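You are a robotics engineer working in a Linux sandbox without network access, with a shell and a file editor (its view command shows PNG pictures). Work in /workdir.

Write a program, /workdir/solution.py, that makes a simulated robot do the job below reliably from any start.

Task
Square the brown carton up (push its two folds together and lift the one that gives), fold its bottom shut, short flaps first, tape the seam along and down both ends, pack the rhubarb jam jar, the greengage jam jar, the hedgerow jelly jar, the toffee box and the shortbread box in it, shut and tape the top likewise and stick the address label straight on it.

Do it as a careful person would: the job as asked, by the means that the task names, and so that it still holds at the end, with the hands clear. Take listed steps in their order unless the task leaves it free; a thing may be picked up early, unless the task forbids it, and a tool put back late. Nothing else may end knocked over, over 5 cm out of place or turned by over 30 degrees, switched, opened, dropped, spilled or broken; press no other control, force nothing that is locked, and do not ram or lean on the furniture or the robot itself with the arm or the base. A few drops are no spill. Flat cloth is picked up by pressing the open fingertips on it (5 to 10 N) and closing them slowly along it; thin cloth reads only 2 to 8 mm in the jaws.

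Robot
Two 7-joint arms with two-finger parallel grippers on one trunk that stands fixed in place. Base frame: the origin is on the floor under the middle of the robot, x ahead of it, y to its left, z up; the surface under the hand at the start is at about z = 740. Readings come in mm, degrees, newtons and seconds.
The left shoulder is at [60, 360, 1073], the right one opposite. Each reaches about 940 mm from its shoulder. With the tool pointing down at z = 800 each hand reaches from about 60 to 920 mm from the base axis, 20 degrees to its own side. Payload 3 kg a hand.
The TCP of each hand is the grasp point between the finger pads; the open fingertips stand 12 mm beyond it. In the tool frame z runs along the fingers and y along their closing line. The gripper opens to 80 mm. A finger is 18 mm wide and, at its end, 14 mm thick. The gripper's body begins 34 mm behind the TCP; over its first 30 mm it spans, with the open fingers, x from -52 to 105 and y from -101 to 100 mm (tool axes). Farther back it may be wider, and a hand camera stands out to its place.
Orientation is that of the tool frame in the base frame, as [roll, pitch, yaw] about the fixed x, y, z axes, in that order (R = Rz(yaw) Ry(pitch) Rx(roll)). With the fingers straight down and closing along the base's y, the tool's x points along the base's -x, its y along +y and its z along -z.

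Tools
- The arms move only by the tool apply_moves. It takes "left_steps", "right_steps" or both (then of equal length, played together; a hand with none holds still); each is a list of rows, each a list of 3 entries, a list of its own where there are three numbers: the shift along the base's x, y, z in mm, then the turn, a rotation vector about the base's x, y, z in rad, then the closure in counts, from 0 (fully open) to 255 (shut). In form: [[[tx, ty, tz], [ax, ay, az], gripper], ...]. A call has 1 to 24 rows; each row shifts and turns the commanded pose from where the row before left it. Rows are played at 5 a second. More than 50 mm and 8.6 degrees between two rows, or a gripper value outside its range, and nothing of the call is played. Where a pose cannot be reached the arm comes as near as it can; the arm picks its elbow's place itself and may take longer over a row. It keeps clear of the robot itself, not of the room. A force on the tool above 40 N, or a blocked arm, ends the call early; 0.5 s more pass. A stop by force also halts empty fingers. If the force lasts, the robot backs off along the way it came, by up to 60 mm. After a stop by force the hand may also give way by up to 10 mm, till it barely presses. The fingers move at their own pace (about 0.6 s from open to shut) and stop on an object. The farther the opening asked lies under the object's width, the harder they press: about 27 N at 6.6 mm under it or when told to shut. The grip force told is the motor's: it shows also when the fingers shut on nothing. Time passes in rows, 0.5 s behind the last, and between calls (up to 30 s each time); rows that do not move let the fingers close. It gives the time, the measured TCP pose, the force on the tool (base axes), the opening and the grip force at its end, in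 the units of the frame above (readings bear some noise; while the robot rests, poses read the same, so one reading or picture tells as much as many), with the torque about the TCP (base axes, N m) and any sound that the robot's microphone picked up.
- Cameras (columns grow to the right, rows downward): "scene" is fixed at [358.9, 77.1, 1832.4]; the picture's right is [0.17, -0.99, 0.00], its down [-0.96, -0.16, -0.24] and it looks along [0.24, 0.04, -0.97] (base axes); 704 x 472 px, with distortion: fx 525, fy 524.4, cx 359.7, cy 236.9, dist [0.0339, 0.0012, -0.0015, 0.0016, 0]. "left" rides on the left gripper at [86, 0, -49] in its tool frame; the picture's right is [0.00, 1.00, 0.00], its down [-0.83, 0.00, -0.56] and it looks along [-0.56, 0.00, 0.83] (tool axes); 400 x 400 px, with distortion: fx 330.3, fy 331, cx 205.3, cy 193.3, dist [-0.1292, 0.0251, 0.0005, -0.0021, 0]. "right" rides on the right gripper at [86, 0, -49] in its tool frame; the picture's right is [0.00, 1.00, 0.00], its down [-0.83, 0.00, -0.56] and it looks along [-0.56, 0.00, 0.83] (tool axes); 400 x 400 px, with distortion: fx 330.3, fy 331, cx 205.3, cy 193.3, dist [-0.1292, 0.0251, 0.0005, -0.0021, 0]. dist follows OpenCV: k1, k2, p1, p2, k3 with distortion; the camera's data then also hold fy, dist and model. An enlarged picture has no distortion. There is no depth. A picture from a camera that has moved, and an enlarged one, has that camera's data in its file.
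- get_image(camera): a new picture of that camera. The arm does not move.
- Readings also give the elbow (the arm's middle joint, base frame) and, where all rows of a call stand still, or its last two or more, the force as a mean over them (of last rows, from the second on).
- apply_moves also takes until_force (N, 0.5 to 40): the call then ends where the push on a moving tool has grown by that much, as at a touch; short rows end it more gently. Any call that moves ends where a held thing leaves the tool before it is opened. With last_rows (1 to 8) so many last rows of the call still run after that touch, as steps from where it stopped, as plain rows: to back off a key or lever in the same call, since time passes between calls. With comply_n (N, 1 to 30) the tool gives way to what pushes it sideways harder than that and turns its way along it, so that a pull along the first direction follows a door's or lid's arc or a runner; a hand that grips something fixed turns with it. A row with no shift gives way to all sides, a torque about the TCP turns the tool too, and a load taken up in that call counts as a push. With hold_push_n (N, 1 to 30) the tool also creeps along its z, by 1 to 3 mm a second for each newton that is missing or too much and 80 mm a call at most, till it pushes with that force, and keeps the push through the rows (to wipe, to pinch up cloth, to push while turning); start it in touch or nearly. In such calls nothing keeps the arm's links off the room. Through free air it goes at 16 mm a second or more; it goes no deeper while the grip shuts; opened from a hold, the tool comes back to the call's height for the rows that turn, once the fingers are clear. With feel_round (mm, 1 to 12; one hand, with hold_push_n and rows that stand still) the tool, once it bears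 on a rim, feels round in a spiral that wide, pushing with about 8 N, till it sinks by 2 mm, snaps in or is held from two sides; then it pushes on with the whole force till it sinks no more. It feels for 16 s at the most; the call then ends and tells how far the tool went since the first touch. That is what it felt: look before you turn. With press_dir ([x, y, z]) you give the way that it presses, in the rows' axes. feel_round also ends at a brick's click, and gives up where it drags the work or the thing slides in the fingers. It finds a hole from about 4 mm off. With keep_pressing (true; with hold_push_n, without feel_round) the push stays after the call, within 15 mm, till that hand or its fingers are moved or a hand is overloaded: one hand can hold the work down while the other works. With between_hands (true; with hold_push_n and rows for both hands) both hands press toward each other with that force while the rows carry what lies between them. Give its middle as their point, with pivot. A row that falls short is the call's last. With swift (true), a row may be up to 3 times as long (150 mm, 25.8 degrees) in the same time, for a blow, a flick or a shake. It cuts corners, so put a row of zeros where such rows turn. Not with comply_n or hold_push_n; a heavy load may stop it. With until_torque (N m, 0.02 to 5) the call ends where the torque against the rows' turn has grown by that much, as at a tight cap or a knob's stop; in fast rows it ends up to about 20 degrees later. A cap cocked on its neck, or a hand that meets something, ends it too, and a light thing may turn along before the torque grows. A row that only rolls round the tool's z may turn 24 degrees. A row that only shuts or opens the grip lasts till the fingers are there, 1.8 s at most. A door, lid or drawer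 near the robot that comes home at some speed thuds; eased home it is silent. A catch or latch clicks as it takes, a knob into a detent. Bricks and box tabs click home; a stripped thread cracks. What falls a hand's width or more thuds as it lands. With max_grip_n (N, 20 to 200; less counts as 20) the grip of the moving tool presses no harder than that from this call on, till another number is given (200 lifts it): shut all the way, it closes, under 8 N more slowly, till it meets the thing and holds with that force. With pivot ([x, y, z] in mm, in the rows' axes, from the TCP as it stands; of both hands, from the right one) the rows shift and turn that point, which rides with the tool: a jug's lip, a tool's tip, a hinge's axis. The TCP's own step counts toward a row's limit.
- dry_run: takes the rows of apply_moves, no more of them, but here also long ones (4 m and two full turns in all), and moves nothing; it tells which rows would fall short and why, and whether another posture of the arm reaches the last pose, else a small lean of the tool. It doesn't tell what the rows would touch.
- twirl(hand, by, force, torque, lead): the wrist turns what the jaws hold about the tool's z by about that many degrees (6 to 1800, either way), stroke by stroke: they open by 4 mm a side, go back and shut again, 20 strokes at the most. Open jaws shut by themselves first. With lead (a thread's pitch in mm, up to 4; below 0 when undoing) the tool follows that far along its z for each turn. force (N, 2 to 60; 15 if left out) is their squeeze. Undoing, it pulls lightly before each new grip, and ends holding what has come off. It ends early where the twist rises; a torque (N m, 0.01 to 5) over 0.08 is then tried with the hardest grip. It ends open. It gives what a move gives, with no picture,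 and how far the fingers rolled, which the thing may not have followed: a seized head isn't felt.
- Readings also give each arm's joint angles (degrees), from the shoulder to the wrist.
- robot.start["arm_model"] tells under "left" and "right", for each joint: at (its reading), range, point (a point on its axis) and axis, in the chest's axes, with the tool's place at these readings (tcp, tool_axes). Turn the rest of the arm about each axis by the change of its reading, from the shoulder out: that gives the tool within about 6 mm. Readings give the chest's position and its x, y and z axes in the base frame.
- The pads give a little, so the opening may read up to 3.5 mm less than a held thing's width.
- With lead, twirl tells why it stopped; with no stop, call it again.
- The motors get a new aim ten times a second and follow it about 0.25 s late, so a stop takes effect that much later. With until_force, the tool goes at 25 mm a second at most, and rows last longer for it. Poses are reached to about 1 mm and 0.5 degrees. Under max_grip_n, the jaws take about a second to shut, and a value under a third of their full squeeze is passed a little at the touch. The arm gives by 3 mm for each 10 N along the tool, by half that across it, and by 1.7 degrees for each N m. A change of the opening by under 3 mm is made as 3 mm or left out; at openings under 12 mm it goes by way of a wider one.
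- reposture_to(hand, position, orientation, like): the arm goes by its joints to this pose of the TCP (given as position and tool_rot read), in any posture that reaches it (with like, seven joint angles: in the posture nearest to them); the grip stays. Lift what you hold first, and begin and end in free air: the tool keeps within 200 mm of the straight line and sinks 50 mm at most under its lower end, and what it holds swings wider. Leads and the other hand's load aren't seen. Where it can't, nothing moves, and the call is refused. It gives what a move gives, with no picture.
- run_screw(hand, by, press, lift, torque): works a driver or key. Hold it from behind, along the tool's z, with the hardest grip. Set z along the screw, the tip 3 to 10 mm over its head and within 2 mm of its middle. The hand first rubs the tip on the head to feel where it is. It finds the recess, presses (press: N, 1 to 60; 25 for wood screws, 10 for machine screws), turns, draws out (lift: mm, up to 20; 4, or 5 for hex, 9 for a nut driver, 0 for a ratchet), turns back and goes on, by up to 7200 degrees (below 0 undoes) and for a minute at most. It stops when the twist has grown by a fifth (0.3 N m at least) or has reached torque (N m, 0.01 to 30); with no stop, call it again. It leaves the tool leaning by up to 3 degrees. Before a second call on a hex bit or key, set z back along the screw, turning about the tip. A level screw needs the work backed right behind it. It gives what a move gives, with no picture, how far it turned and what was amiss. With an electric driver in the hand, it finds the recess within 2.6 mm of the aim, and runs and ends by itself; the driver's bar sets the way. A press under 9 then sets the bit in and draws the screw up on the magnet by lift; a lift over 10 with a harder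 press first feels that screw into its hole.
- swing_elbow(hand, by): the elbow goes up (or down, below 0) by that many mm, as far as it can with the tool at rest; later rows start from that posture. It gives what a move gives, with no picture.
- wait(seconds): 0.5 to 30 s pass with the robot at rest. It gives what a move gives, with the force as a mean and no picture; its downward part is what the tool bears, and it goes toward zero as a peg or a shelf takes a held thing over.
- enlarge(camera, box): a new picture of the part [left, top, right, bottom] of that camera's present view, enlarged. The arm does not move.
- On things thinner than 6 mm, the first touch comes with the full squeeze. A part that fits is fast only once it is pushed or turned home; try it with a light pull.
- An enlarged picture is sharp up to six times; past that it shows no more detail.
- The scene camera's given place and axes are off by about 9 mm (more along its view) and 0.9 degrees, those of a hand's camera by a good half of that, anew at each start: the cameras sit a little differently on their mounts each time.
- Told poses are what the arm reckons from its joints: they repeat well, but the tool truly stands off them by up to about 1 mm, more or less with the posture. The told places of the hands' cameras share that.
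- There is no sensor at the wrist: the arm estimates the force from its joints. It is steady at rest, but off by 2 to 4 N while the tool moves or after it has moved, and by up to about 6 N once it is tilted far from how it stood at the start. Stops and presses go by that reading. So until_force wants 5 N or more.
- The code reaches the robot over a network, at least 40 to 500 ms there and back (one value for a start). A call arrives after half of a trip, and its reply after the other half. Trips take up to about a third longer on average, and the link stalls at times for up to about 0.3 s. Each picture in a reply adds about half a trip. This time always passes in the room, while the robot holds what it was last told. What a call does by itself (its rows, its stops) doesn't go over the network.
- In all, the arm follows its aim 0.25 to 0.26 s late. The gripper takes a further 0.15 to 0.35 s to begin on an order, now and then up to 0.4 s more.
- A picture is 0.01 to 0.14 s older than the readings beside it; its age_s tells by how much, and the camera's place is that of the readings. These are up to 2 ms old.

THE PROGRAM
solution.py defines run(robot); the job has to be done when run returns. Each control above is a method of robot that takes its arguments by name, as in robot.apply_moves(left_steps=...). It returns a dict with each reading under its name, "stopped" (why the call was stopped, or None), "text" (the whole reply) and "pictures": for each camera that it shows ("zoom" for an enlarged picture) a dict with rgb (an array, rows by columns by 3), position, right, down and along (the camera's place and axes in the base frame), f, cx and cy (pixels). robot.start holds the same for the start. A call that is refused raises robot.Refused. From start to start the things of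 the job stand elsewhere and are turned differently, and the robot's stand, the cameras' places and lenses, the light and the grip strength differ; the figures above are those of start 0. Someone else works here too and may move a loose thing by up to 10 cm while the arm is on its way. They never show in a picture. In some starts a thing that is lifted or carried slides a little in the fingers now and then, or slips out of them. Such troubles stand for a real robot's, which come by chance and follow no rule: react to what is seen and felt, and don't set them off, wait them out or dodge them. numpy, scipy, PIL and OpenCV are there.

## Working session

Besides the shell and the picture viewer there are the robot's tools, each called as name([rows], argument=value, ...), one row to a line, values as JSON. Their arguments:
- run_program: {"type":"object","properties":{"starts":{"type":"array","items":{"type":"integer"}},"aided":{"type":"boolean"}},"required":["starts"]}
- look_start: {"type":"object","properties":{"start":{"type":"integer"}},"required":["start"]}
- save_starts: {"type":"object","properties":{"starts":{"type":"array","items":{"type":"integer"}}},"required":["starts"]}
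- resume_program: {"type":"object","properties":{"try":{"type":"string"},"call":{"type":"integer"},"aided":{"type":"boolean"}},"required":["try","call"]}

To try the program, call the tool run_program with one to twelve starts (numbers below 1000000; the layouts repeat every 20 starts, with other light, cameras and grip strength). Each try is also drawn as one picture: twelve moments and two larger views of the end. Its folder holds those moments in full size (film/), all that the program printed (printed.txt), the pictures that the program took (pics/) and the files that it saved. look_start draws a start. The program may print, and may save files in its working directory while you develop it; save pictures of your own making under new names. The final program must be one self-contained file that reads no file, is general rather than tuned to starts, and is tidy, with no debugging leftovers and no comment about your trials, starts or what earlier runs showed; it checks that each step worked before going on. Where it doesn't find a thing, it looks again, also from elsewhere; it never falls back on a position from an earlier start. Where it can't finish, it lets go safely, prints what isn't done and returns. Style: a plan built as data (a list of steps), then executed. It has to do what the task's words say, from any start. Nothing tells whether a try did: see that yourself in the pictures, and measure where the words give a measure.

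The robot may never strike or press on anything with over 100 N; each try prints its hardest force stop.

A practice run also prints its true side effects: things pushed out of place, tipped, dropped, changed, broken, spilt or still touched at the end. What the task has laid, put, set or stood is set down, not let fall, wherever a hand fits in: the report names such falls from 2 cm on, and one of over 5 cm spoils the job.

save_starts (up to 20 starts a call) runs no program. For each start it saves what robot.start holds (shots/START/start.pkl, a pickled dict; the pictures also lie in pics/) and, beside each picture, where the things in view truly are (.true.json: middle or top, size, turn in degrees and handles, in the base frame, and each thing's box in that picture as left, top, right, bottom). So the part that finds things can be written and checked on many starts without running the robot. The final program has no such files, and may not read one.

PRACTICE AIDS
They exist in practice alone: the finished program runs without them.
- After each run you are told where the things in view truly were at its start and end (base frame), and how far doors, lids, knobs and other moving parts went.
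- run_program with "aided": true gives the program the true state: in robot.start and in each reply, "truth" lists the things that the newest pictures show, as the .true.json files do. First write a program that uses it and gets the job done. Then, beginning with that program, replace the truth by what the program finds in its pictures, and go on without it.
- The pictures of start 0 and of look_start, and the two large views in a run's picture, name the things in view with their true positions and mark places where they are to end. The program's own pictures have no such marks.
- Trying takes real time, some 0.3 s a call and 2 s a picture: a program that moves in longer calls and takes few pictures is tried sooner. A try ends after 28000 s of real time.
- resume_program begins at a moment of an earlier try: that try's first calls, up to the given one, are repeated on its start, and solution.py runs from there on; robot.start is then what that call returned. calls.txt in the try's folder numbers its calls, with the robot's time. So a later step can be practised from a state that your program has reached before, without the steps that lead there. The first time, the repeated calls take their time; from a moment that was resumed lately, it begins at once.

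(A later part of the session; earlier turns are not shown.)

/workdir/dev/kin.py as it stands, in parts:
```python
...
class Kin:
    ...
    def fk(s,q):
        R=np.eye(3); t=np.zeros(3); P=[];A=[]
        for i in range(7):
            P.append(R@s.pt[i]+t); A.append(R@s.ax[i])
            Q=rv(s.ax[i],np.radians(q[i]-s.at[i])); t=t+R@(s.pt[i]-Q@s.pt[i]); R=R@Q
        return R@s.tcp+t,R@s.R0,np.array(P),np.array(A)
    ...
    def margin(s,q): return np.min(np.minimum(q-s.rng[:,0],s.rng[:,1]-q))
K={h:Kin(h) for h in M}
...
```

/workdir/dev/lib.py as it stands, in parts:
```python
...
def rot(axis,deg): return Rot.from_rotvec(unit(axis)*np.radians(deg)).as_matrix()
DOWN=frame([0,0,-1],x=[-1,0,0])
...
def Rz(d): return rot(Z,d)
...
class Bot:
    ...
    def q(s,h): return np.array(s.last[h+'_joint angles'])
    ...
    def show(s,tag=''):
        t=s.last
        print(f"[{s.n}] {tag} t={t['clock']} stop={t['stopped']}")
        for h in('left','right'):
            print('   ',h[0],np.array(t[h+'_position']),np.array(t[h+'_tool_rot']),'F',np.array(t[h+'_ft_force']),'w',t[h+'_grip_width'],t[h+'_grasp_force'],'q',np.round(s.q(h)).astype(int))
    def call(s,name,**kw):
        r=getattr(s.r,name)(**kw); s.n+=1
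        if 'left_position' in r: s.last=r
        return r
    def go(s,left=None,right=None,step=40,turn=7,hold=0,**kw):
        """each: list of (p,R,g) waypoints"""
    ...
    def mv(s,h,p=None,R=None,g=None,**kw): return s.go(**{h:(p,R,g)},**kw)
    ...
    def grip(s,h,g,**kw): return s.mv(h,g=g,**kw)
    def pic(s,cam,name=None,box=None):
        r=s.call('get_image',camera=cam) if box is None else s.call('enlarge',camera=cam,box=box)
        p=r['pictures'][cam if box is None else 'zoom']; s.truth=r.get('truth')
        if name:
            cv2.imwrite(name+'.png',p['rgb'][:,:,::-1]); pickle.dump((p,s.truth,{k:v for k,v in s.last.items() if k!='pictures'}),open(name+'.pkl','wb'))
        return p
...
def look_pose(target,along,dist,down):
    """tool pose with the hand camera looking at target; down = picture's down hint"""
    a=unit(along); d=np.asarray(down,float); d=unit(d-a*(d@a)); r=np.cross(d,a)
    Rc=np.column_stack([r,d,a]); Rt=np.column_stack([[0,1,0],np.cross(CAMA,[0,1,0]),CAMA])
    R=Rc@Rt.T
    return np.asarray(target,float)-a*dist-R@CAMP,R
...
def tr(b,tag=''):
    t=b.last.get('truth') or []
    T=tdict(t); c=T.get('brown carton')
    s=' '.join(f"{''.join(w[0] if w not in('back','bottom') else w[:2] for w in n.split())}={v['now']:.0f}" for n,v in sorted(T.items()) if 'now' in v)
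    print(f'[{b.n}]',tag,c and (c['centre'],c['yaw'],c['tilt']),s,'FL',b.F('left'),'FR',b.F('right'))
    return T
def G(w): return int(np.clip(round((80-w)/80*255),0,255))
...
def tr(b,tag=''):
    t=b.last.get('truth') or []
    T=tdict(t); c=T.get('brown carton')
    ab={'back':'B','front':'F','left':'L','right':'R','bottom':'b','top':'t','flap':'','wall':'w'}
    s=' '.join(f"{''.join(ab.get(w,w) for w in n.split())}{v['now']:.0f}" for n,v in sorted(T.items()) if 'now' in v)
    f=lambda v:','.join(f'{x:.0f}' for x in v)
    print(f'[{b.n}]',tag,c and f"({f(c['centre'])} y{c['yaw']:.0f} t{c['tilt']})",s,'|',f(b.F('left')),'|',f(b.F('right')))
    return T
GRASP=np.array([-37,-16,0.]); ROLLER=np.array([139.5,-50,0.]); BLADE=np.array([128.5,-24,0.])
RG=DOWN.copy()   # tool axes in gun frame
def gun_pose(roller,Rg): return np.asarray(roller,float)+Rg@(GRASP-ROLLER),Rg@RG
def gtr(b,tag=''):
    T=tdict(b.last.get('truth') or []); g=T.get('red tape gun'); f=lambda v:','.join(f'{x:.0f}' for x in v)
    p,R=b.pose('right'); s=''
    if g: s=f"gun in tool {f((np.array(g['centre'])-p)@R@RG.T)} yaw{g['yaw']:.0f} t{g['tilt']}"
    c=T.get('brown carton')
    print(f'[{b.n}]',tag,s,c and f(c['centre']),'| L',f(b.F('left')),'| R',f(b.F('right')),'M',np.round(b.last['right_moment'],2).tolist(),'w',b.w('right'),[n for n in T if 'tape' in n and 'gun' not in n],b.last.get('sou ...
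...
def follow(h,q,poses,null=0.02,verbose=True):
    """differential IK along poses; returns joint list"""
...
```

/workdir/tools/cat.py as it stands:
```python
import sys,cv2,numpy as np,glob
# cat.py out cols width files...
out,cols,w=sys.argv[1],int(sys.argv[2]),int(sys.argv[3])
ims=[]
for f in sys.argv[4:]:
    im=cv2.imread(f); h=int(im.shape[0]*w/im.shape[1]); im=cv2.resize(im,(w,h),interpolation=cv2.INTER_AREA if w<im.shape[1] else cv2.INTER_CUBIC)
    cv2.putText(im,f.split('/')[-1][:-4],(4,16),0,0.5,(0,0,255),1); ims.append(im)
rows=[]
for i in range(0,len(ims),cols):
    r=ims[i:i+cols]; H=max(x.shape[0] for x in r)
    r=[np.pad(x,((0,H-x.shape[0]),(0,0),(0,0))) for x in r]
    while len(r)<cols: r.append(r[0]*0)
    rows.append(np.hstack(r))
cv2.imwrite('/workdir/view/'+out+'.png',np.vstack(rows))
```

resume_program(try="016_start3", call=48, aided=true)

```text
start 3: the program ran to its end; ended at 160 s after 14 calls; force stops 0; side effects: none; picture: runs/025_start3/film.png
truly, at the start (base frame, mm): brown carton middle [604.0, 57.0, 742.0], turned -76.0 degrees; rhubarb jam jar middle [482.0, 299.0, 771.0], turned -50.0 degrees; brown carton inside top [560.0, 46.0, 823.0], turned -76.0 degrees; greengage jam jar middle [597.0, 236.0, 771.0], turned 162.0 degrees; hedgerow jelly jar middle [454.0, 211.0, 771.0], turned 11.0 degrees; toffee box middle [644.0, 324.0, 770.0], turned 15.0 degrees; shortbread box middle [739.0, 379.0, 767.0], turned -131.0 degrees; address label middle [685.0, -470.0, 815.0], turned -90.0 degrees; brown carton back bottom flap middle [554.0, -120.0, 751.0], turned to 0.0 degrees (shut 90.0, open 0.0); brown carton back wall middle [642.0, -98.0, 751.0], turned to 178.0 degrees (shut 90.0, open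 0.0); brown carton left top flap middle [680.0, 112.0, 748.0], turned to 0.0 degrees (shut 90.0, open 0.0); brown carton left wall middle [595.0, 91.0, 748.0], turned to 2.0 degrees (shut 90.0, open 0.0); red tape gun middle [615.0, -311.0, 769.0], turned -1.0 degrees; brown carton front bottom flap middle [515.0, 35.0, 742.0], turned to 0.0 degrees (shut 90.0, open 0.0); brown carton left bottom flap middle [510.0, 70.0, 748.0], turned to 0.0 degrees (shut 90.0, open 0.0); brown carton front top flap middle [692.0, 79.0, 742.0], turned to 0.0 degrees (shut 90.0, open 0.0)
truly, at the end (base frame, mm): brown carton middle [516.0, 109.0, 871.0], turned -91.0 degrees; rhubarb jam jar middle [440.0, 419.0, 771.0], turned -50.0 degrees; greengage jam jar middle [651.0, 433.0, 771.0], turned 163.0 degrees; hedgerow jelly jar middle [510.0, 420.0, 771.0], turned 11.0 degrees; toffee box middle [725.0, 410.0, 770.0], turned 0.0 degrees; shortbread box middle [816.0, 400.0, 767.0], turned 180.0 degrees; address label middle [685.0, -470.0, 815.0], turned -90.0 degrees; brown carton left bottom flap middle [599.0, 225.0, 959.0], turned to -0.0 degrees (shut 90.0, open 0.0); brown carton right bottom flap middle [596.0, -9.0, 959.0], turned to 0.0 degrees (shut 90.0, open 0.0); brown carton left wall middle [599.0, 225.0, 871.0], turned to 90.0 degrees (shut 90.0, open 0.0); brown carton right wall middle [596.0, -9.0, 871.0], turned to 90.0 degrees (shut 90.0, open 0.0); brown carton back bottom flap middle [679.0, 107.0, 963.0], turned to 0.0 degrees (shut 90.0, open 0.0); brown carton front bottom flap middle [516.0, 109.0, 963.0], turned to 0.1 degrees (shut 90.0, open 0.0); brown carton back wall middle [679.0, 107.0, 871.0], turned to 90.0 degrees (shut 90.0, open 0.0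); brown carton left top flap middle [599.0, 225.0, 784.0], turned to -0.0 degrees (shut 90.0, open 0.0); brown carton right top flap middle [596.0, -9.0, 784.0], turned to 0.0 degrees (shut 90.0, open 0.0)
truly, parts that move: brown carton back bottom flap turns from 90 (shut) to 0 (open) degrees: 0 at the start, 0 to 0 on the way, 0 at the end; brown carton back wall turns from 90 (shut) to 0 (open) degrees: 178 at the start, 90 to 178 on the way, 90 at the end; brown carton left top flap turns from 90 (shut) to 0 (open) degrees: 0 at the start, 0 to 0 on the way, -0 at the end; brown carton left wall turns from 90 (shut) to 0 (open) degrees: 2 at the start, 2 to 90 on the way, 90 at the end; brown carton front bottom flap turns from 90 (shut) to 0 (open) degrees: 0 at the start, 0 to 0.1 on the way, 0.1 at the end; brown carton left bottom flap turns from 90 (shut) to 0 (open) degrees: 0 at the start, 0 to 0 on the way, -0 at the end; brown carton front top flap turns from 90 (shut) to 0 (open) degrees: 0 at the start, 0 to 0.2 on the way, 0.2 at the end; brown carton right wall turns from 90 (shut) to 0 (open) degrees: 85.3 at the start, 85.3 to 90 on the way, 90 at the end
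[1]  (597,113,742 y-91 t0) Bb0 Bt0 Bw95 Fb0 Ft0 Lw85 Rb0 Rt0 Rw85 | -0,-1,-0 | -0,0,-1
[6]  t=144.1 stop=None
    l [599.4 257.9 859.8] [179.5  80.2  88.8] F [ 2.7 -3.1  2. ] w 49.9 0.1 q [ -15   38    5  115   74   84 -152]
    r [594.2 -40.7 860.4] [179.5  80.3 -91.6] F [-2.5  1.9  1.6] w 49.9 0.1 q [ -10   41   28  115   89   60 -153]
[7] 120 (597,114,742 y-91 t0) Bb0 Bt0 Bw93 Lb-0 Lt-0 Lw87 Rb0 Rt0 Rw87 | 3,-3,1 | -2,2,0
[8] 114 (598,114,742 y-91 t0) Bb0 Bt0 Bw93 Lb-0 Lt-0 Lw87 Rb0 Rt0 Rw87 | 2,4,1 | -4,-5,3
[9]  (597,115,755 y-91 t0) Bb0 Bt0 Bw93 Lb-0 Lt-0 Lw87 Rb0 Rt0 Rw87 | 2,4,-0 | -3,-4,-1
[10]  (540,114,848 y-91 t45) Bt0 Bw93 Lb-0 Lt-0 Lw87 Rb0 Rt0 Rw87 | 2,3,0 | -3,-4,-0
[11]  (516,110,883 y-91 t89) Bt0 Bw91 Lb-0 Lt-0 Lw89 Rb0 Rt0 Rw89 | 2,3,4 | -3,-3,0
[12]  (516,109,871 y-91 t90) Bt0 Bw90 Lb-0 Lt-0 Lw90 Rb0 Rt0 Rw90 | 3,2,8 | -2,-4,1
[12]  t=154.9 stop=None
    l [634.2 238.5 870.8] [-90.    0.2 179.3] F [2.8 2.4 7.7] w 49.9 0.0 q [-13  44   4 106  79  93 -61]
    r [630.9 -22.7 869.4] [ 90.1  -0.4 179. ] F [-1.8 -4.2  0.7] w 50.2 0.5 q [-10  49  28 106  89  67 -62]
[13]  (516,109,871 y-91 t90) Bt-0 Bw90 Lb-0 Lt-0 Lw90 Rb0 Rt0 Rw90 | 4,-5,1 | -1,3,1
[14]  (516,109,871 y-91 t90) Bb0 Bw90 Fb0 Lb-0 Lt-0 Lw90 Rb0 Rw90 | 0,-0,-0 | -0,-0,0
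[14]  t=160.4 stop=None
    l [ 627.6  309.6 1038.5] [-179.9    0.2 -180. ] F [ 0.4 -0.5 -0.1] w 80.1 0.1 q [  5   5   0 117   0  58   5]
    r [ 628.   -91.7 1039.4] [-179.9    0.1  179.7] F [-0.3 -0.3  0.5] w 80.1 0.1 q [ 11  16  16 103  -5  62  29]
left bottom flap [599.0, 225.0, 959.0] [599.0, 225.0, 918.0]
right bottom flap [596.0, -9.0, 959.0] [596.0, -9.0, 918.0]
left wall [599.0, 225.0, 871.0] [679.0, 222.0, 871.0]
right wall [596.0, -9.0, 871.0] [516.0, -6.0, 871.0]
back bottom flap [679.0, 107.0, 963.0] [679.0, 107.0, 922.0]
front bottom flap [516.0, 109.0, 963.0] [516.0, 109.0, 922.0]
back wall [679.0, 107.0, 871.0] [676.0, -8.0, 871.0]
left top flap [599.0, 225.0, 784.0] [599.0, 225.0, 825.0]
```

```bash
cd /workdir
cat > solution.py <<'E'
import sys; sys.path.insert(0,'/workdir/dev')
from lib import *
def run(robot):
    b=Bot(robot)
    c=np.array([597.5,108,918.]); Q=Rz(-1)
    def hands(th,r=48,lean=10,dz=0):
        t=np.radians(th); out={}
        for h,s in(('left',1),('right',-1)):
            pt=np.array([30,s*(117-r*np.sin(t)+1.75*np.cos(t)),r*np.cos(t)+1.75*np.sin(t)+dz])
            R=rot(X,-s*lean)@DOWN; out[h]=(c+Q@(pt-R@[0,-s*54,12]),Q@R,0)
        return out
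    def play(L,**kw): return b.go(left=[e['left'] for e in L],right=[e['right'] for e in L],**kw)
    play([hands(-15,dz=70),hands(-15)]); tr(b)
    for ths in ((0,15,30),(45,60),(75,90)):
        play([hands(t) for t in ths],step=10,hold=2); tr(b,ths[-1])
    play([hands(t) for t in (70,50,30,20)],step=10,hold=2); tr(b,'back')
    play([hands(t) for t in (40,60,80,95,110)],step=10,hold=2); tr(b,110)
    play([hands(t) for t in (90,70,50,40)],step=10,hold=2); tr(b,'back')
    play([hands(t) for t in (60,80,95,110)],step=10,hold=2); b.call('wait',seconds=30); tr(b,110)
    play([hands(t) for t in (90,70,50,40)],step=10,hold=2); tr(b,'back')
    play([hands(t) for t in (60,80,95,110,120,130)],step=10,hold=2); tr(b,130)
    b.call('wait',seconds=30); tr(b)
    play([hands(t) for t in (110,90,70,50)],step=10,hold=2); tr(b,'back')
    b.call('wait',seconds=20); tr(b)
E
```

```text
(no output)
```

resume_program(try="025_start3", call=62, aided=true)

```text
start 3: the program ran to its end; ended at 267 s after 14 calls; force stops 0; side effects: none; picture: runs/026_start3/film.png
truly, at the start (base frame, mm): brown carton middle [604.0, 57.0, 742.0], turned -76.0 degrees; rhubarb jam jar middle [482.0, 299.0, 771.0], turned -50.0 degrees; brown carton inside top [560.0, 46.0, 823.0], turned -76.0 degrees; greengage jam jar middle [597.0, 236.0, 771.0], turned 162.0 degrees; hedgerow jelly jar middle [454.0, 211.0, 771.0], turned 11.0 degrees; toffee box middle [644.0, 324.0, 770.0], turned 15.0 degrees; shortbread box middle [739.0, 379.0, 767.0], turned -131.0 degrees; address label middle [685.0, -470.0, 815.0], turned -90.0 degrees; brown carton back bottom flap middle [554.0, -120.0, 751.0], turned to 0.0 degrees (shut 90.0, open 0.0); brown carton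 back wall middle [642.0, -98.0, 751.0], turned to 178.0 degrees (shut 90.0, open 0.0); brown carton left top flap middle [680.0, 112.0, 748.0], turned to 0.0 degrees (shut 90.0, open 0.0); brown carton left wall middle [595.0, 91.0, 748.0], turned to 2.0 degrees (shut 90.0, open 0.0); red tape gun middle [615.0, -311.0, 769.0], turned -1.0 degrees; brown carton front bottom flap middle [515.0, 35.0, 742.0], turned to 0.0 degrees (shut 90.0, open 0.0); brown carton left bottom flap middle [510.0, 70.0, 748.0], turned to 0.0 degrees (shut 90.0, open 0.0); brown carton front top flap middle [692.0, 79.0, 742.0], turned to 0.0 degrees (shut 90.0, open 0.0)
truly, at the end (base frame, mm): brown carton middle [516.0, 110.0, 871.0], turned -91.0 degrees; rhubarb jam jar middle [440.0, 419.0, 771.0], turned -50.0 degrees; greengage jam jar middle [651.0, 433.0, 771.0], turned 163.0 degrees; hedgerow jelly jar middle [510.0, 420.0, 771.0], turned 11.0 degrees; toffee box middle [725.0, 410.0, 770.0], turned 0.0 degrees; shortbread box middle [816.0, 400.0, 767.0], turned 180.0 degrees; address label middle [685.0, -470.0, 815.0], turned -90.0 degrees; brown carton left bottom flap middle [598.0, 184.0, 921.0], turned to 85.5 degrees (shut 90.0, open 0.0); brown carton right bottom flap middle [597.0, 32.0, 921.0], turned to 86.2 degrees (shut 90.0, open 0.0); brown carton right wall middle [596.0, -9.0, 871.0], turned to 89.5 degrees (shut 90.0, open 0.0); brown carton left wall middle [599.0, 225.0, 871.0], turned to 89.5 degrees (shut 90.0, open 0.0); brown carton back bottom flap middle [679.0, 106.0, 963.0], turned to 0.0 degrees (shut 90.0, open 0.0); brown carton back wall middle [679.0, 106.0, 871.0], turned to 90.5 degrees (shut 90.0, open 0.0); brown carton right top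 flap middle [596.0, -9.0, 784.0], turned to 0.0 degrees (shut 90.0, open 0.0); brown carton left top flap middle [599.0, 225.0, 784.0], turned to -0.0 degrees (shut 90.0, open 0.0); brown carton front bottom flap middle [516.0, 110.0, 963.0], turned to 0.1 degrees (shut 90.0, open 0.0)
truly, parts that move: brown carton back bottom flap turns from 90 (shut) to 0 (open) degrees: 0 at the start, 0 to 0 on the way, 0 at the end; brown carton back wall turns from 90 (shut) to 0 (open) degrees: 178 at the start, 90 to 178 on the way, 90.5 at the end; brown carton left top flap turns from 90 (shut) to 0 (open) degrees: 0 at the start, 0 to 0 on the way, -0 at the end; brown carton left wall turns from 90 (shut) to 0 (open) degrees: 2 at the start, 2 to 90 on the way, 89.5 at the end; brown carton front bottom flap turns from 90 (shut) to 0 (open) degrees: 0 at the start, 0 to 0.1 on the way, 0.1 at the end; brown carton left bottom flap turns from 90 (shut) to 0 (open) degrees: 0 at the start, 0 to 140.7 on the way, 85.5 at the end; brown carton front top flap turns from 90 (shut) to 0 (open) degrees: 0 at the start, 0 to 0.2 on the way, 0.2 at the end; brown carton right wall turns from 90 (shut) to 0 (open) degrees: 85.3 at the start, 85.3 to 90 on the way, 89.5 at the end
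[1]  (516,109,871 y-91 t90) Bb0 Bw90 Lb-0 Lt-0 Lw90 Rb0 Rt0 Rw90 | 0,-1,-0 | -1,1,-1
[2] 30 (516,109,871 y-91 t90) Bb0 Bw90 Lb26 Lt-0 Lw90 Rb27 Rt0 Rw90 | 0,6,4 | -1,-6,2
[3] 60 (516,109,871 y-91 t90) Bb0 Bw90 Lb56 Lt-0 Lw90 Rb57 Rt0 Rw90 | 3,2,5 | -3,-3,4
[4] 90 (516,109,871 y-91 t90) Bb0 Bw90 Lb87 Lt-0 Lw90 Rb88 Rt0 Rw90 | 3,-2,7 | -2,1,6
[5] back (516,109,871 y-91 t90) Bb0 Bw90 Lb44 Lt-0 Lw90 Rb44 Rt0 Rw90 | 0,-3,0 | -1,0,1
[6] 110 (516,110,871 y-91 t90) Bb0 Bw90 Lb116 Lt-0 Lw90 Rb117 Rt0 Rw90 | 2,-0,9 | -1,-0,6
[7] back (516,110,871 y-91 t90) Bb0 Bw90 Lb60 Lt-0 Lw90 Rb60 Rt0 Rw90 | 1,-2,-1 | -1,0,-0
[9] 110 (516,110,871 y-91 t90) Bb0 Bw90 Lb116 Lt-0 Lw90 Rb117 Rt0 Rw90 | 1,-1,7 | -2,-1,5
[10] back (516,110,871 y-91 t90) Bb0 Bw90 Lb70 Lt-0 Lw90 Rb70 Rt0 Rw90 | 1,-2,-1 | -1,1,0
[11] 130 (516,110,871 y-91 t90) Bb0 Bw90 Lb140 Lt-0 Lw90 Rb141 Rt0 Rw90 | 1,-3,5 | -0,2,5
[12]  (516,110,871 y-91 t90) Bb0 Bw90 Lb141 Lt-0 Lw90 Rb142 Rt0 Rw90 | 1,-3,5 | -0,2,5
[13] back (516,110,871 y-91 t90) Bb0 Bw90 Lb86 Lt-0 Lw90 Rb86 Rt0 Rw90 | 1,-2,-1 | -1,1,-0
[14]  (516,110,871 y-91 t90) Bb0 Bw90 Lb86 Lt-0 Lw90 Rb86 Rt0 Rw90 | 1,-2,-1 | -2,1,-0
```

```bash
cd /workdir
cat >> dev/lib.py <<'E'
def gunR(phi,yaw=0):
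    f=np.radians(phi); return Rz(yaw)@np.column_stack([[np.sin(f),0,-np.cos(f)],[np.cos(f),0,np.sin(f)],[0,-1,0]])
E
cat > /tmp/a.py <<'E'
import sys; sys.path.insert(0,'/workdir/dev')
from lib import *
for top in (924,848):
 for yaw in (0,-20,20):
  print('top',top,'yaw',yaw)
  for cy in (100,0,-100):
    row=[]
    for cx in (400,450,500,550,600):
        Q=Rz(yaw); c=np.array([cx,cy,top])
        P=[gun_pose(c+Q@np.array(p),gunR(f,yaw)) for p,f in(((145,0,-55),-20),((131,0,12),-20),((0,0,12),10),((-131,0,12),65),((-131,0,-60),65),((-150,0,-60),65))]
        q0=np.array([0,30,25,110,85,60,33.])
        Qs=follow('right',q0,P,null=.1,verbose=False)
        err=max(np.linalg.norm(K['right'].fk(q)[0]-p[0]) for q,p in zip(Qs,P)); m=[K['right'].margin(q) for q in Qs]
        row.append(f'{err:3.0f} m{min(m):3.0f} q4:{min(q[3] for q in Qs):3.0f}-{max(q[3] for q in Qs):3.0f}')
    print(f'  y{cy:5d}',' | '.join(row))
E
python3 /tmp/a.py
```

```text
top 924 yaw 0
  y  100  29 m  3 q4:100-167 |   3 m  3 q4: 89-165 |   0 m 12 q4: 75-161 |   0 m 17 q4: 56-157 | 1029 m  3 q4:  9-171
  y    0 156 m  3 q4:109-171 | 112 m  3 q4: 98-171 |  61 m  3 q4: 85-171 |   4 m  3 q4: 69-171 |   0 m 10 q4: 43-164
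  y -100 396 m  3 q4:114-171 | 393 m  3 q4:103-171 | 448 m  3 q4: 90-171 | 104 m  3 q4: 75-171 |   8 m  3 q4: 54-171
top 924 yaw -20
  y  100  84 m  3 q4:119-152 |  64 m  3 q4:110-149 |  45 m  3 q4: 99-145 |  28 m  3 q4: 87-141 |  13 m  3 q4: 72-136
  y    0 107 m  3 q4:127-171 |  84 m  3 q4:117-167 |  58 m  3 q4:107-163 |  31 m  3 q4: 95-159 |   4 m  3 q4: 81-153
  y -100 150 m  3 q4:130-171 | 114 m  3 q4:120-171 |  66 m  3 q4:110-171 |  26 m  3 q4: 98-171 |   0 m  6 q4: 85-168
top 924 yaw 20
  y  100  74 m  3 q4: 77-171 |  15 m  3 q4: 60-171 | 708 m  3 q4:  9-  9 | 665 m  3 q4:  9-143 | 706 m  3 q4:  9-  9
  y    0 409 m  3 q4: 91-171 | 111 m  3 q4: 76-171 |  17 m  3 q4: 57-171 | 511 m  3 q4:  9-165 | 484 m  3 q4:  9-157
  y -100 152 m  3 q4: 98-171 |  53 m  3 q4: 85-171 |  14 m  3 q4: 68-171 |   0 m  9 q4: 39-165 | 1380 m  3 q4:  9-  9
top 848 yaw 0
  y  100  21 m  3 q4: 98-166 |   0 m  6 q4: 86-163 |   0 m 15 q4: 72-159 |   0 m 20 q4: 50-154 | 468 m  3 q4: 44-131
  y    0 155 m  3 q4:107-171 | 103 m  3 q4: 96-171 |  39 m  3 q4: 83-171 |   0 m  6 q4: 66-168 |   0 m 13 q4: 32-161
  y -100 179 m  3 q4:112-171 | 241 m  3 q4:100-171 | 488 m  3 q4: 88-171 |  52 m  3 q4: 72-171 |   0 m  6 q4: 48-168
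top 848 yaw -20
  y  100   2 m  3 q4:117-148 |   4 m  3 q4:107-145 |   7 m  3 q4: 97-142 |   7 m  3 q4: 84-139 |   3 m  3 q4: 69-135
  y    0 109 m  3 q4:125-171 |  78 m  3 q4:115-167 |  49 m  3 q4:104-163 |   8 m  3 q4: 92-157 |   0 m  6 q4: 79-152
  y -100 160 m  3 q4:128-171 | 114 m  3 q4:118-171 |  68 m  3 q4:107-171 |  19 m  3 q4: 96-171 |   0 m  7 q4: 82-167
top 848 yaw 20
  y  100  39 m  3 q4: 74-171 |   0 m  5 q4: 56-169 | 683 m  3 q4:  9-  9 | 770 m  3 q4:  9-  9 | 1742 m  3 q4:  9-171
  y    0 344 m  3 q4: 88-171 |  59 m  3 q4: 73-171 |   0 m  4 q4: 52-170 | 608 m  3 q4:  9-  9 | 207 m  3 q4:  9-153
  y -100 103 m  3 q4: 96-171 |  55 m  3 q4: 82-171 |   0 m  4 q4: 65-170 |  13 m  3 q4: 26-159 | 546 m  3 q4:  9-  9
```

```bash
cd /workdir && cat > solution.py <<'E'
import sys; sys.path.insert(0,'/workdir/dev')
from lib import *
def run(robot):
    b=Bot(robot); b.g['left']=b.g['right']=0
    c0=np.array([597.5,108,0.]); c1=np.array([540,110,0.])
    b.go(left=[(b.p['left']+[0,0,110],),([450,380,1080],DOWN)],right=[(b.p['right']+[0,0,110],),([560,-150,1080],DOWN)])
    def H(k,z,g):
        Q=Rz(-1-89*k); return c0+(c1-c0)*k+Q@[81.7,0,z],Q@Rz(90)@DOWN,g
    b.go(right=[H(0,1060,G(40)),H(0,988,G(40))]); b.grip('right',255); tr(b)
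    b.go(right=[H(k,988,255) for k in np.linspace(0,1,7)[1:]],step=20,turn=5); tr(b)
    b.grip('right',G(40)); b.go(right=H(1,1060,0)); tr(b)
    c=c1+[0,0,922]
    def hands(th,r=58,lean=27,dz=0):
        t=np.radians(th); out={}
        for h,s in(('left',1),('right',-1)):
            pt=np.array([0,s*(81.7-r*np.sin(t)+1.75*np.cos(t)),r*np.cos(t)+1.75*np.sin(t)+dz])
            R=rot(X,-s*lean)@Rz(-90*s)@DOWN; out[h]=(c+pt-R@[-9,0,12]+[0,0,18*np.sin(np.radians(lean))*np.clip((th-55)/35,0,1)],R,0)
        return out
    def play(L,**kw): return b.go(left=[e['left'] for e in L],right=[e['right'] for e in L],**kw)
    play([hands(-20,dz=80),hands(-20)]); tr(b)
    for ths in ((0,15,30),(45,60),(75,88)):
        play([hands(t) for t in ths],step=10,hold=2); tr(b,ths[-1])
    b.call('wait',seconds=30); tr(b)
    play([hands(t) for t in (70,50,30)],step=10,hold=2); tr(b,'back')
    b.go(left=[(b.p['left']+[0,30,80],),(c+[-85,0,110],DOWN,G(50)),(c+[-85,0,70],)],right=[(b.p['right']+[0,-60,80],),([560,-300,1000],DOWN,0)]); tr(b)
    for z in (40,20,14,11):
        b.mv('left',c+[-85,0,z],step=8,hold=2); tr(b,z)
    p,R=look_pose([50,0,900],[-.7,.3,-.5],450,[0,0,-1]); 
    b.pic('right','r0'); b.pic('scene','s0'); b.show()
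E
```

```text
(no output)
```

resume_program(try="026_start3", call=76, aided=true)

```text
start 3: the program ran to its end; ended at 333 s after 19 calls; force stops 0; side effects: parcel back bottom is still touched; parcel front bottom is still touched; picture: runs/027_start3/film.png
truly, at the start (base frame, mm): brown carton middle [604.0, 57.0, 742.0], turned -76.0 degrees; rhubarb jam jar middle [482.0, 299.0, 771.0], turned -50.0 degrees; brown carton inside top [560.0, 46.0, 823.0], turned -76.0 degrees; greengage jam jar middle [597.0, 236.0, 771.0], turned 162.0 degrees; hedgerow jelly jar middle [454.0, 211.0, 771.0], turned 11.0 degrees; toffee box middle [644.0, 324.0, 770.0], turned 15.0 degrees; shortbread box middle [739.0, 379.0, 767.0], turned -131.0 degrees; address label middle [685.0, -470.0, 815.0], turned -90.0 degrees; brown carton back bottom flap middle [554.0, -120.0, 751.0], turned to 0.0 degrees (shut 90.0, open 0.0); brown carton back wall middle [642.0, -98.0, 751.0], turned to 178.0 degrees (shut 90.0, open 0.0); brown carton left top flap middle [680.0, 112.0, 748.0], turned to 0.0 degrees (shut 90.0, open 0.0); brown carton left wall middle [595.0, 91.0, 748.0], turned to 2.0 degrees (shut 90.0, open 0.0); red tape gun middle [615.0, -311.0, 769.0], turned -1.0 degrees; brown carton front bottom flap middle [515.0, 35.0, 742.0], turned to 0.0 degrees (shut 90.0, open 0.0); brown carton left bottom flap middle [510.0, 70.0, 748.0], turned to 0.0 degrees (shut 90.0, open 0.0); brown carton front top flap middle [692.0, 79.0, 742.0], turned to 0.0 degrees (shut 90.0, open 0.0)
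truly, at the end (base frame, mm): brown carton middle [543.0, 191.0, 871.0], turned 180.0 degrees; rhubarb jam jar middle [440.0, 419.0, 771.0], turned -50.0 degrees; greengage jam jar middle [651.0, 433.0, 771.0], turned 163.0 degrees; hedgerow jelly jar middle [510.0, 420.0, 771.0], turned 11.0 degrees; toffee box middle [725.0, 410.0, 770.0], turned 0.0 degrees; shortbread box middle [816.0, 400.0, 767.0], turned 180.0 degrees; address label middle [685.0, -470.0, 815.0], turned -90.0 degrees; brown carton right bottom flap middle [466.0, 109.0, 918.0], turned to 89.6 degrees (shut 90.0, open 0.0); brown carton right wall middle [426.0, 109.0, 871.0], turned to 89.6 degrees (shut 90.0, open 0.0); brown carton back bottom flap middle [542.0, 68.0, 923.0], turned to 88.3 degrees (shut 90.0, open 0.0); brown carton front bottom flap middle [543.0, 150.0, 923.0], turned to 88.3 degrees (shut 90.0, open 0.0); brown carton back wall middle [542.0, 27.0, 871.0], turned to 90.4 degrees (shut 90.0, open 0.0); brown carton right top flap middle [426.0, 109.0, 784.0], turned to 0.0 degrees (shut 90.0, open 0.0); brown carton left bottom flap middle [619.0, 109.0, 918.0], turned to 89.6 degrees (shut 90.0, open 0.0); brown carton front top flap middle [543.0, 190.0, 780.0], turned to 0.5 degrees (shut 90.0, open 0.0); brown carton left wall middle [659.0, 109.0, 871.0], turned to 89.6 degrees (shut 90.0, open 0.0)
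truly, parts that move: brown carton back bottom flap turns from 90 (shut) to 0 (open) degrees: 0 at the start, 0 to 88.3 on the way, 88.3 at the end; brown carton back wall turns from 90 (shut) to 0 (open) degrees: 178 at the start, 90 to 178 on the way, 90.4 at the end; brown carton left top flap turns from 90 (shut) to 0 (open) degrees: 0 at the start, 0 to 0 on the way, -0 at the end; brown carton left wall turns from 90 (shut) to 0 (open) degrees: 2 at the start, 2 to 90 on the way, 89.6 at the end; brown carton front bottom flap turns from 90 (shut) to 0 (open) degrees: 0 at the start, 0 to 88.3 on the way, 88.3 at the end; brown carton left bottom flap turns from 90 (shut) to 0 (open) degrees: 0 at the start, 0 to 140.7 on the way, 89.6 at the end; brown carton front top flap turns from 90 (shut) to 0 (open) degrees: 0 at the start, 0 to 1.7 on the way, 0.5 at the end; brown carton right bottom flap turns from 90 (shut) to 0 (open) degrees: 0 at the start, 0 to 141.8 on the way, 89.6 at the end
[3]  (516,111,871 y-91 t90) Bt0 Bw90 Fb0 Ft1 Lb86 Lt-0 Lw90 Rb86 Rt0 Rw90 | 0,0,-1 | -1,0,-1
[4]  (543,191,872 y-180 t90) Bt-1 Bw90 Fb0 Ft1 Lb85 Lt-0 Lw90 Rb86 Rt0 Rw90 | 1,0,-2 | -0,-1,0
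[6]  (543,190,871 y-180 t90) Bt-0 Bw91 Fb0 Ft1 Lb85 Lt-0 Lw89 Rb86 Rt0 Rw89 | 2,-0,-2 | -1,1,0
[7]  (543,190,871 y-180 t90) Bt-0 Bw91 Fb0 Ft1 Lb85 Lt-0 Lw89 Rb86 Rt0 Rw89 | 1,-2,1 | -2,-1,-1
[8] 30 (543,191,871 y-180 t90) Bt-0 Bw91 Fb27 Ft1 Lb85 Lt-0 Lw89 Rb86 Rt0 Rw89 | 1,6,2 | -2,-6,2
[9] 60 (543,191,871 y-180 t90) Bt-0 Bw90 Fb56 Ft1 Lb88 Lt-0 Lw90 Rb88 Rt0 Rw90 | 3,4,5 | 0,-5,4
[10] 88 (543,191,871 y-180 t90) Bt-0 Bw90 Fb81 Ft1 Lb89 Lt-0 Lw90 Rb89 Rt0 Rw90 | 0,2,8 | -1,-4,6
[11]  (543,191,871 y-180 t90) Bt-0 Bw90 Fb82 Ft1 Lb89 Lt-0 Lw90 Rb89 Rt0 Rw90 | 1,2,7 | -2,-4,5
[12] back (543,191,871 y-180 t90) Bt-0 Bw90 Fb48 Ft1 Lb87 Lt-0 Lw90 Rb87 Rt0 Rw90 | 0,-3,1 | -2,-1,0
[13]  (543,191,871 y-180 t90) Bt-0 Bw90 Fb48 Ft1 Lb87 Lt-0 Lw90 Rb87 Rt0 Rw90 | 0,-0,1 | 1,1,-0
[14] 40 (543,191,871 y180 t90) Bt0 Bw90 Fb63 Ft0 Lb88 Lt-0 Lw90 Rb88 Rt0 Rw90 | 1,-1,6 | 1,0,-1
[15] 20 (543,191,871 y180 t90) Bt0 Bw90 Fb79 Ft0 Lb89 Lt-0 Lw90 Rb89 Rt0 Rw90 | -1,-2,10 | 1,0,-0
[16] 14 (543,191,871 y180 t90) Bt0 Bw90 Fb85 Ft0 Lb89 Lt-0 Lw90 Rb89 Rt0 Rw90 | 1,-1,11 | 1,0,-0
[17] 11 (543,191,871 y180 t90) Bt0 Bw90 Fb88 Ft0 Lb90 Lt-0 Lw90 Rb90 Rt0 Rw90 | 2,-1,11 | 0,0,-0
[19]  t=332.8 stop=None
    l [453.9 108.4 937.3] [-180.     0.2 -180. ] F [ 1.8 -1.3 10.9] w 49.4 0.0 q [ 20  -2  12 143   0  39  32]
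    r [ 559.4 -301.1 1001.2] [-179.8   -0.1 -179.9] F [ 0.5  0.5 -0.2] w 80.1 0.1 q [ -5  -3  12 133   0  50   6]
```

```bash
cd /workdir && python3 tools/cat.py a 2 700 runs/027_start3/s0.png runs/027_start3/r0.png; tail -2 runs/027_start3/calls.txt
```

```text
94 332.9 s get_image
95 333.0 s get_image
```

View /workdir/view/a.png

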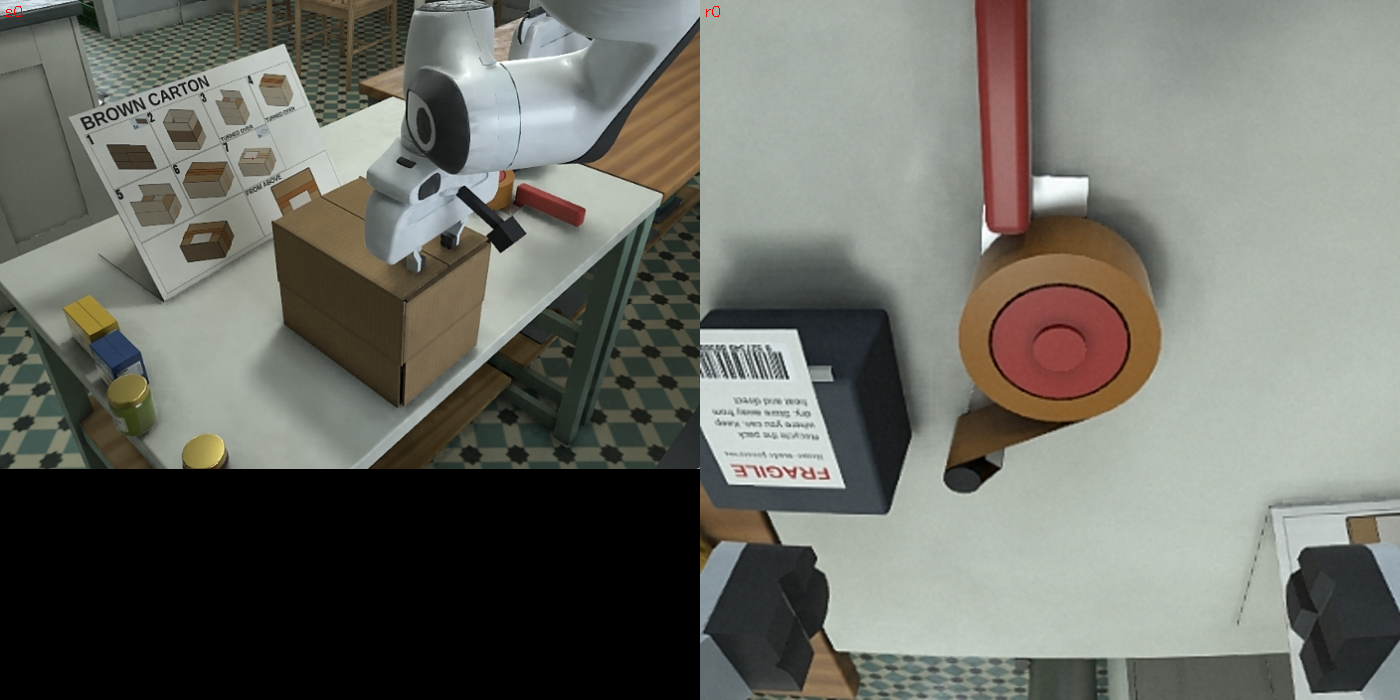

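```bash
cd /workdir
cat > solution.py <<'E'
import sys; sys.path.insert(0,'/workdir/dev')
from lib import *
def run(robot):
    b=Bot(robot); b.g['left']=G(50); b.mv('left',[455,109,930],DOWN,step=3,hold=2); tr(b)
    c=np.array([615,-311,769.]); Rg=Rz(-1); p=c+Rg@GRASP
    b.go(right=[([p[0],p[1],830],Rg@RG,0),(p,)]); b.grip('right',255); gtr(b,'grip')
    b.go(right=[(p+[0,0,100],),([600,-280,1020],gunR(90)@RG),([720,-120,1100],gunR(20)@RG),gun_pose([700,109,960],gunR(-20)),gun_pose([690,109,866],gunR(-20))],step=30,turn=6,hold=2); gtr(b,'at'); b.show()
    for x in (676,672,668,664):
        b.go(right=gun_pose([x,109,866],gunR(-20)),step=4,hold=3); gtr(b,x)
    for z in (880,900,920):
        b.go(right=gun_pose([x,109,z],gunR(-20)),step=5,hold=2); gtr(b,z)
    b.go(right=[gun_pose([661+3*np.cos(a),109,923.75+8*np.sin(a)],gunR(-20)) for a in np.radians([0,30,60,90])],step=3,hold=2); gtr(b,'corner')
    for x in (645,620,590):
        b.go(right=gun_pose([x,109,931],gunR(-15)),step=5,hold=2); gtr(b,x)
    tr(b); b.pic('scene','s0',[280,120,480,300]); b.pic('left','l0')
    b.go(right=gun_pose([x,109,965],gunR(-15)),step=5,hold=2); gtr(b,'up')
    b.pic('scene','s1',[280,120,480,300]); b.pic('left','l1'); tr(b)
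E
```

```text
(no output)
```

resume_program(try="027_start3", call=95, aided=true)

```text
start 3: the program ran to its end; ended at 371 s after 21 calls; force stops 0; side effects: parcel back bottom is still touched; parcel front bottom is still touched; parcel gun is still touched; picture: runs/028_start3/film.png
truly, at the start (base frame, mm): brown carton middle [604.0, 57.0, 742.0], turned -76.0 degrees; rhubarb jam jar middle [482.0, 299.0, 771.0], turned -50.0 degrees; brown carton inside top [560.0, 46.0, 823.0], turned -76.0 degrees; greengage jam jar middle [597.0, 236.0, 771.0], turned 162.0 degrees; hedgerow jelly jar middle [454.0, 211.0, 771.0], turned 11.0 degrees; toffee box middle [644.0, 324.0, 770.0], turned 15.0 degrees; shortbread box middle [739.0, 379.0, 767.0], turned -131.0 degrees; address label middle [685.0, -470.0, 815.0], turned -90.0 degrees; brown carton back bottom flap middle [554.0, -120.0, 751.0], turned to 0.0 degrees (shut 90.0, open 0.0); brown carton back wall middle [642.0, -98.0, 751.0], turned to 178.0 degrees (shut 90.0, open 0.0); brown carton left top flap middle [680.0, 112.0, 748.0], turned to 0.0 degrees (shut 90.0, open 0.0); brown carton left wall middle [595.0, 91.0, 748.0], turned to 2.0 degrees (shut 90.0, open 0.0); red tape gun middle [615.0, -311.0, 769.0], turned -1.0 degrees; brown carton front bottom flap middle [515.0, 35.0, 742.0], turned to 0.0 degrees (shut 90.0, open 0.0); brown carton left bottom flap middle [510.0, 70.0, 748.0], turned to 0.0 degrees (shut 90.0, open 0.0); brown carton front top flap middle [692.0, 79.0, 742.0], turned to 0.0 degrees (shut 90.0, open 0.0)
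truly, at the end (base frame, mm): brown carton middle [543.0, 190.0, 871.0], turned 180.0 degrees; rhubarb jam jar middle [440.0, 419.0, 771.0], turned -50.0 degrees; greengage jam jar middle [651.0, 433.0, 771.0], turned 163.0 degrees; hedgerow jelly jar middle [510.0, 420.0, 771.0], turned 11.0 degrees; toffee box middle [725.0, 410.0, 770.0], turned 0.0 degrees; shortbread box middle [816.0, 400.0, 767.0], turned 180.0 degrees; brown carton right bottom flap middle [466.0, 108.0, 916.0], turned to 93.0 degrees (shut 90.0, open 0.0); red tape gun middle [676.0, 109.0, 1088.0], turned 173.0 degrees; brown carton right wall middle [426.0, 108.0, 871.0], turned to 89.6 degrees (shut 90.0, open 0.0); brown carton back bottom flap middle [542.0, 67.0, 922.0], turned to 90.5 degrees (shut 90.0, open 0.0); brown carton front bottom flap middle [543.0, 150.0, 922.0], turned to 90.5 degrees (shut 90.0, open 0.0); brown carton back wall middle [542.0, 27.0, 871.0], turned to 90.4 degrees (shut 90.0, open 0.0); brown carton right top flap middle [426.0, 109.0, 784.0], turned to 0.0 degrees (shut 90.0, open 0.0); brown carton left bottom flap middle [619.0, 109.0, 916.0], turned to 93.1 degrees (shut 90.0, open 0.0); brown carton front top flap middle [543.0, 190.0, 780.0], turned to 0.2 degrees (shut 90.0, open 0.0); brown carton left wall middle [659.0, 108.0, 871.0], turned to 89.6 degrees (shut 90.0, open 0.0)
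truly, parts that move: brown carton back bottom flap turns from 90 (shut) to 0 (open) degrees: 0 at the start, -0.2 to 90.5 on the way, 90.5 at the end; brown carton back wall turns from 90 (shut) to 0 (open) degrees: 178 at the start, 90.3 to 178 on the way, 90.4 at the end; brown carton left top flap turns from 90 (shut) to 0 (open) degrees: 0 at the start, 0 to 0 on the way, -0 at the end; brown carton left wall turns from 90 (shut) to 0 (open) degrees: 2 at the start, 2 to 89.7 on the way, 89.6 at the end; brown carton front bottom flap turns from 90 (shut) to 0 (open) degrees: 0 at the start, 0 to 90.5 on the way, 90.5 at the end; brown carton left bottom flap turns from 90 (shut) to 0 (open) degrees: 0 at the start, 0 to 93.1 on the way, 93.1 at the end; brown carton front top flap turns from 90 (shut) to 0 (open) degrees: 0 at the start, 0 to 0.9 on the way, 0.2 at the end; brown carton right bottom flap turns from 90 (shut) to 0 (open) degrees: 86.2 at the start, 86 to 93 on the way, 93 at the end
[1]  (543,191,871 y180 t90) Bb90 Bw90 Fb90 Ft1 Lb90 Lw90 Rb90 Rt0 Rw90 | -4,0,23 | 1,0,-0
[3] grip gun in tool 37,16,-0 yaw-1 t0 543,191,871 | L -3,-1,22 | R -1,-2,1 M [-0.17, -0.71, -0.17] w 21.8 [] 
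[5] at gun in tool 36,18,0 yaw179 t90 543,190,871 | L -4,0,23 | R -3,2,-3 M [0.18, -0.1, -0.37] w 21.8 [] 
[5]  t=348.5 stop=None
    l [454.6 108.  935.4] [-179.9    0.2 -180. ] F [-4.2  0.2 23.3] w 49.4 0.2 q [ 20  -1  12 143   0  38  32]
    r [ 782.5  108.1 1019.7] [-90.3 -70.    0.2] F [-2.8  1.6 -3.4] w 21.8 43.7 q [ 7 64 30 56 76 59 82]
[6] 676 gun in tool 36,17,0 yaw179 t90 543,190,871 | L -4,0,23 | R -2,3,-3 M [0.18, -0.15, -0.25] w 21.8 [] 
[7] 672 gun in tool 35,18,0 yaw180 t90 543,190,871 | L -4,-0,23 | R -2,5,-5 M [0.39, -0.28, -0.42] w 21.8 [] 
[8] 668 gun in tool 36,17,-0 yaw179 t90 543,190,871 | L -4,0,23 | R 2,3,-3 M [0.21, -0.71, -0.34] w 21.8 [] 
[9] 664 gun in tool 36,18,0 yaw179 t90 543,190,871 | L -4,-0,23 | R 4,3,-2 M [0.18, -1.13, -0.37] w 21.8 [] 
[10] 880 gun in tool 36,17,-0 yaw179 t90 543,190,871 | L -4,-0,23 | R 5,2,-5 M [0.3, -1.13, -0.29] w 21.8 [] 
[11] 900 gun in tool 35,18,0 yaw179 t90 543,190,871 | L -4,-0,23 | R 3,3,-3 M [0.16, -1.07, -0.51] w 21.8 [] 
[12] 920 gun in tool 35,17,0 yaw179 t90 543,190,871 | L -4,-0,23 | R 4,1,-4 M [0.17, -1.18, -0.29] w 21.8 [] 
[13] corner gun in tool 36,18,-0 yaw179 t90 543,190,871 | L -4,-0,23 | R 0,4,-3 M [0.39, -0.46, -0.49] w 21.8 [] 
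[14] 645 gun in tool 35,19,-0 yaw176 t91 543,190,871 | L -4,0,23 | R 10,1,8 M [0.18, -1.49, -0.31] w 22.4 [] 
[15] 620 gun in tool 31,23,1 yaw173 t90 543,190,871 | L -4,-0,23 | R 11,1,17 M [0.04, -1.76, -0.43] w 25.0 [] 
[16] 590 gun in tool 28,26,-0 yaw10 t91 543,191,871 | L -4,1,23 | R 19,-0,26 M [-0.3, -3.26, -0.13] w 27.3 [] 
[16]  (543,191,871 y180 t90) Bb90 Bw90 Fb90 Ft0 Lb93 Lw90 Rb93 Rt0 Rw90 | -4,1,23 | 19,-0,26
[19] up gun in tool 36,18,-1 yaw173 t92 543,190,871 | L -4,-1,22 | R -3,4,-4 M [0.27, -0.22, -0.37] w 21.8 [] 
[21]  (543,190,871 y180 t90) Bb90 Bw90 Fb90 Ft0 Lb93 Lw90 Rb93 Rt0 Rw90 | -4,-1,22 | -3,4,-4
```

```bash
cd /workdir && python3 tools/cat.py a 4 450 runs/028_start3/{s0,l0,s1,l1}.png
```

```text
(no output)
```

View /workdir/view/a.png

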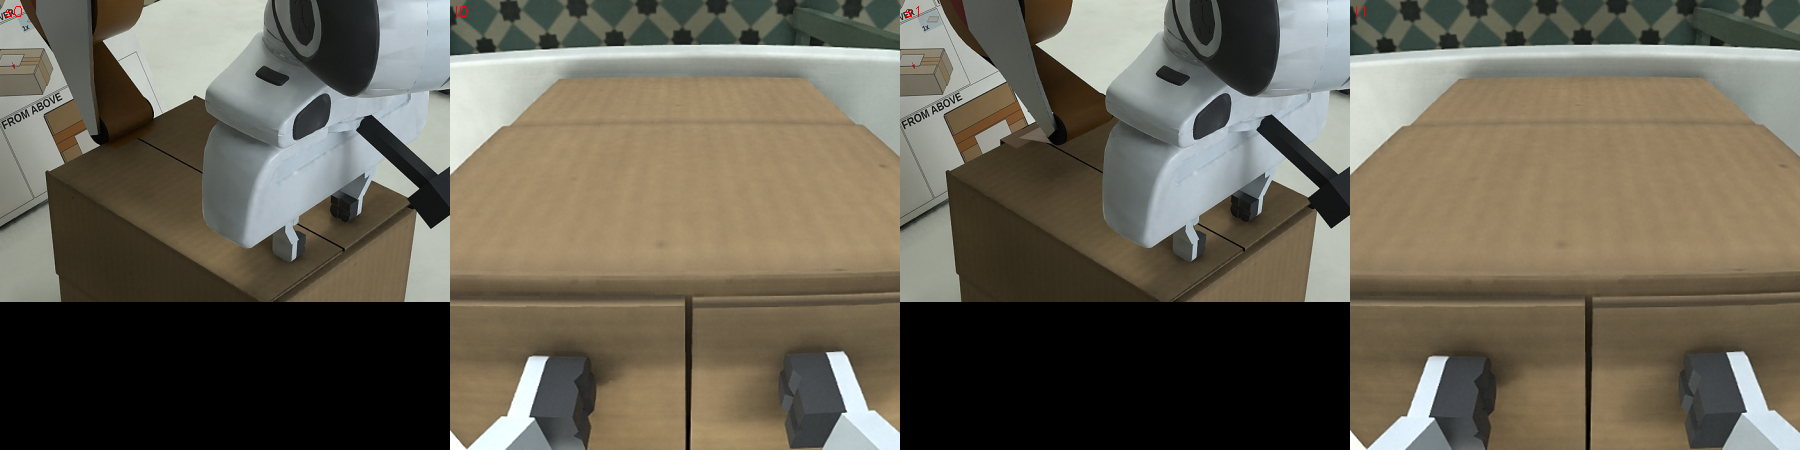

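```bash
cd /workdir && python3 - <<'E'
import cv2,numpy as np
a=[cv2.resize(cv2.imread(f'runs/028_start3/{n}.png')[100:320,40:360],None,fx=2.5,fy=2.5,interpolation=cv2.INTER_CUBIC) for n in('s0','s1')]
cv2.imwrite('view/a.png',np.clip(np.hstack(a)*1.4,0,255))
E
cat runs/028_start3/calls.txt | tail -22 | tr '\n' ';'
```

```text
95 333.0 s get_image;96 334.5 s apply_moves;97 336.5 s apply_moves;98 338.0 s apply_moves;99 343.4 s apply_moves;100 348.5 s apply_moves;101 350.4 s apply_moves;102 351.8 s apply_moves;103 353.1 s apply_moves;104 354.5 s apply_moves;105 356.0 s apply_moves;106 357.8 s apply_moves;107 359.5 s apply_moves;108 361.9 s apply_moves;109 364.2 s apply_moves;110 366.1 s apply_moves;111 368.3 s apply_moves;112 368.3 s enlarge;113 368.4 s get_image;114 370.8 s apply_moves;115 370.8 s enlarge;116 370.9 s get_image;[ WARN:0@0.040] global loadsave.cpp:1063 imwrite_ Unsupported depth image for selected encoder is fallbacked to CV_8U.
```

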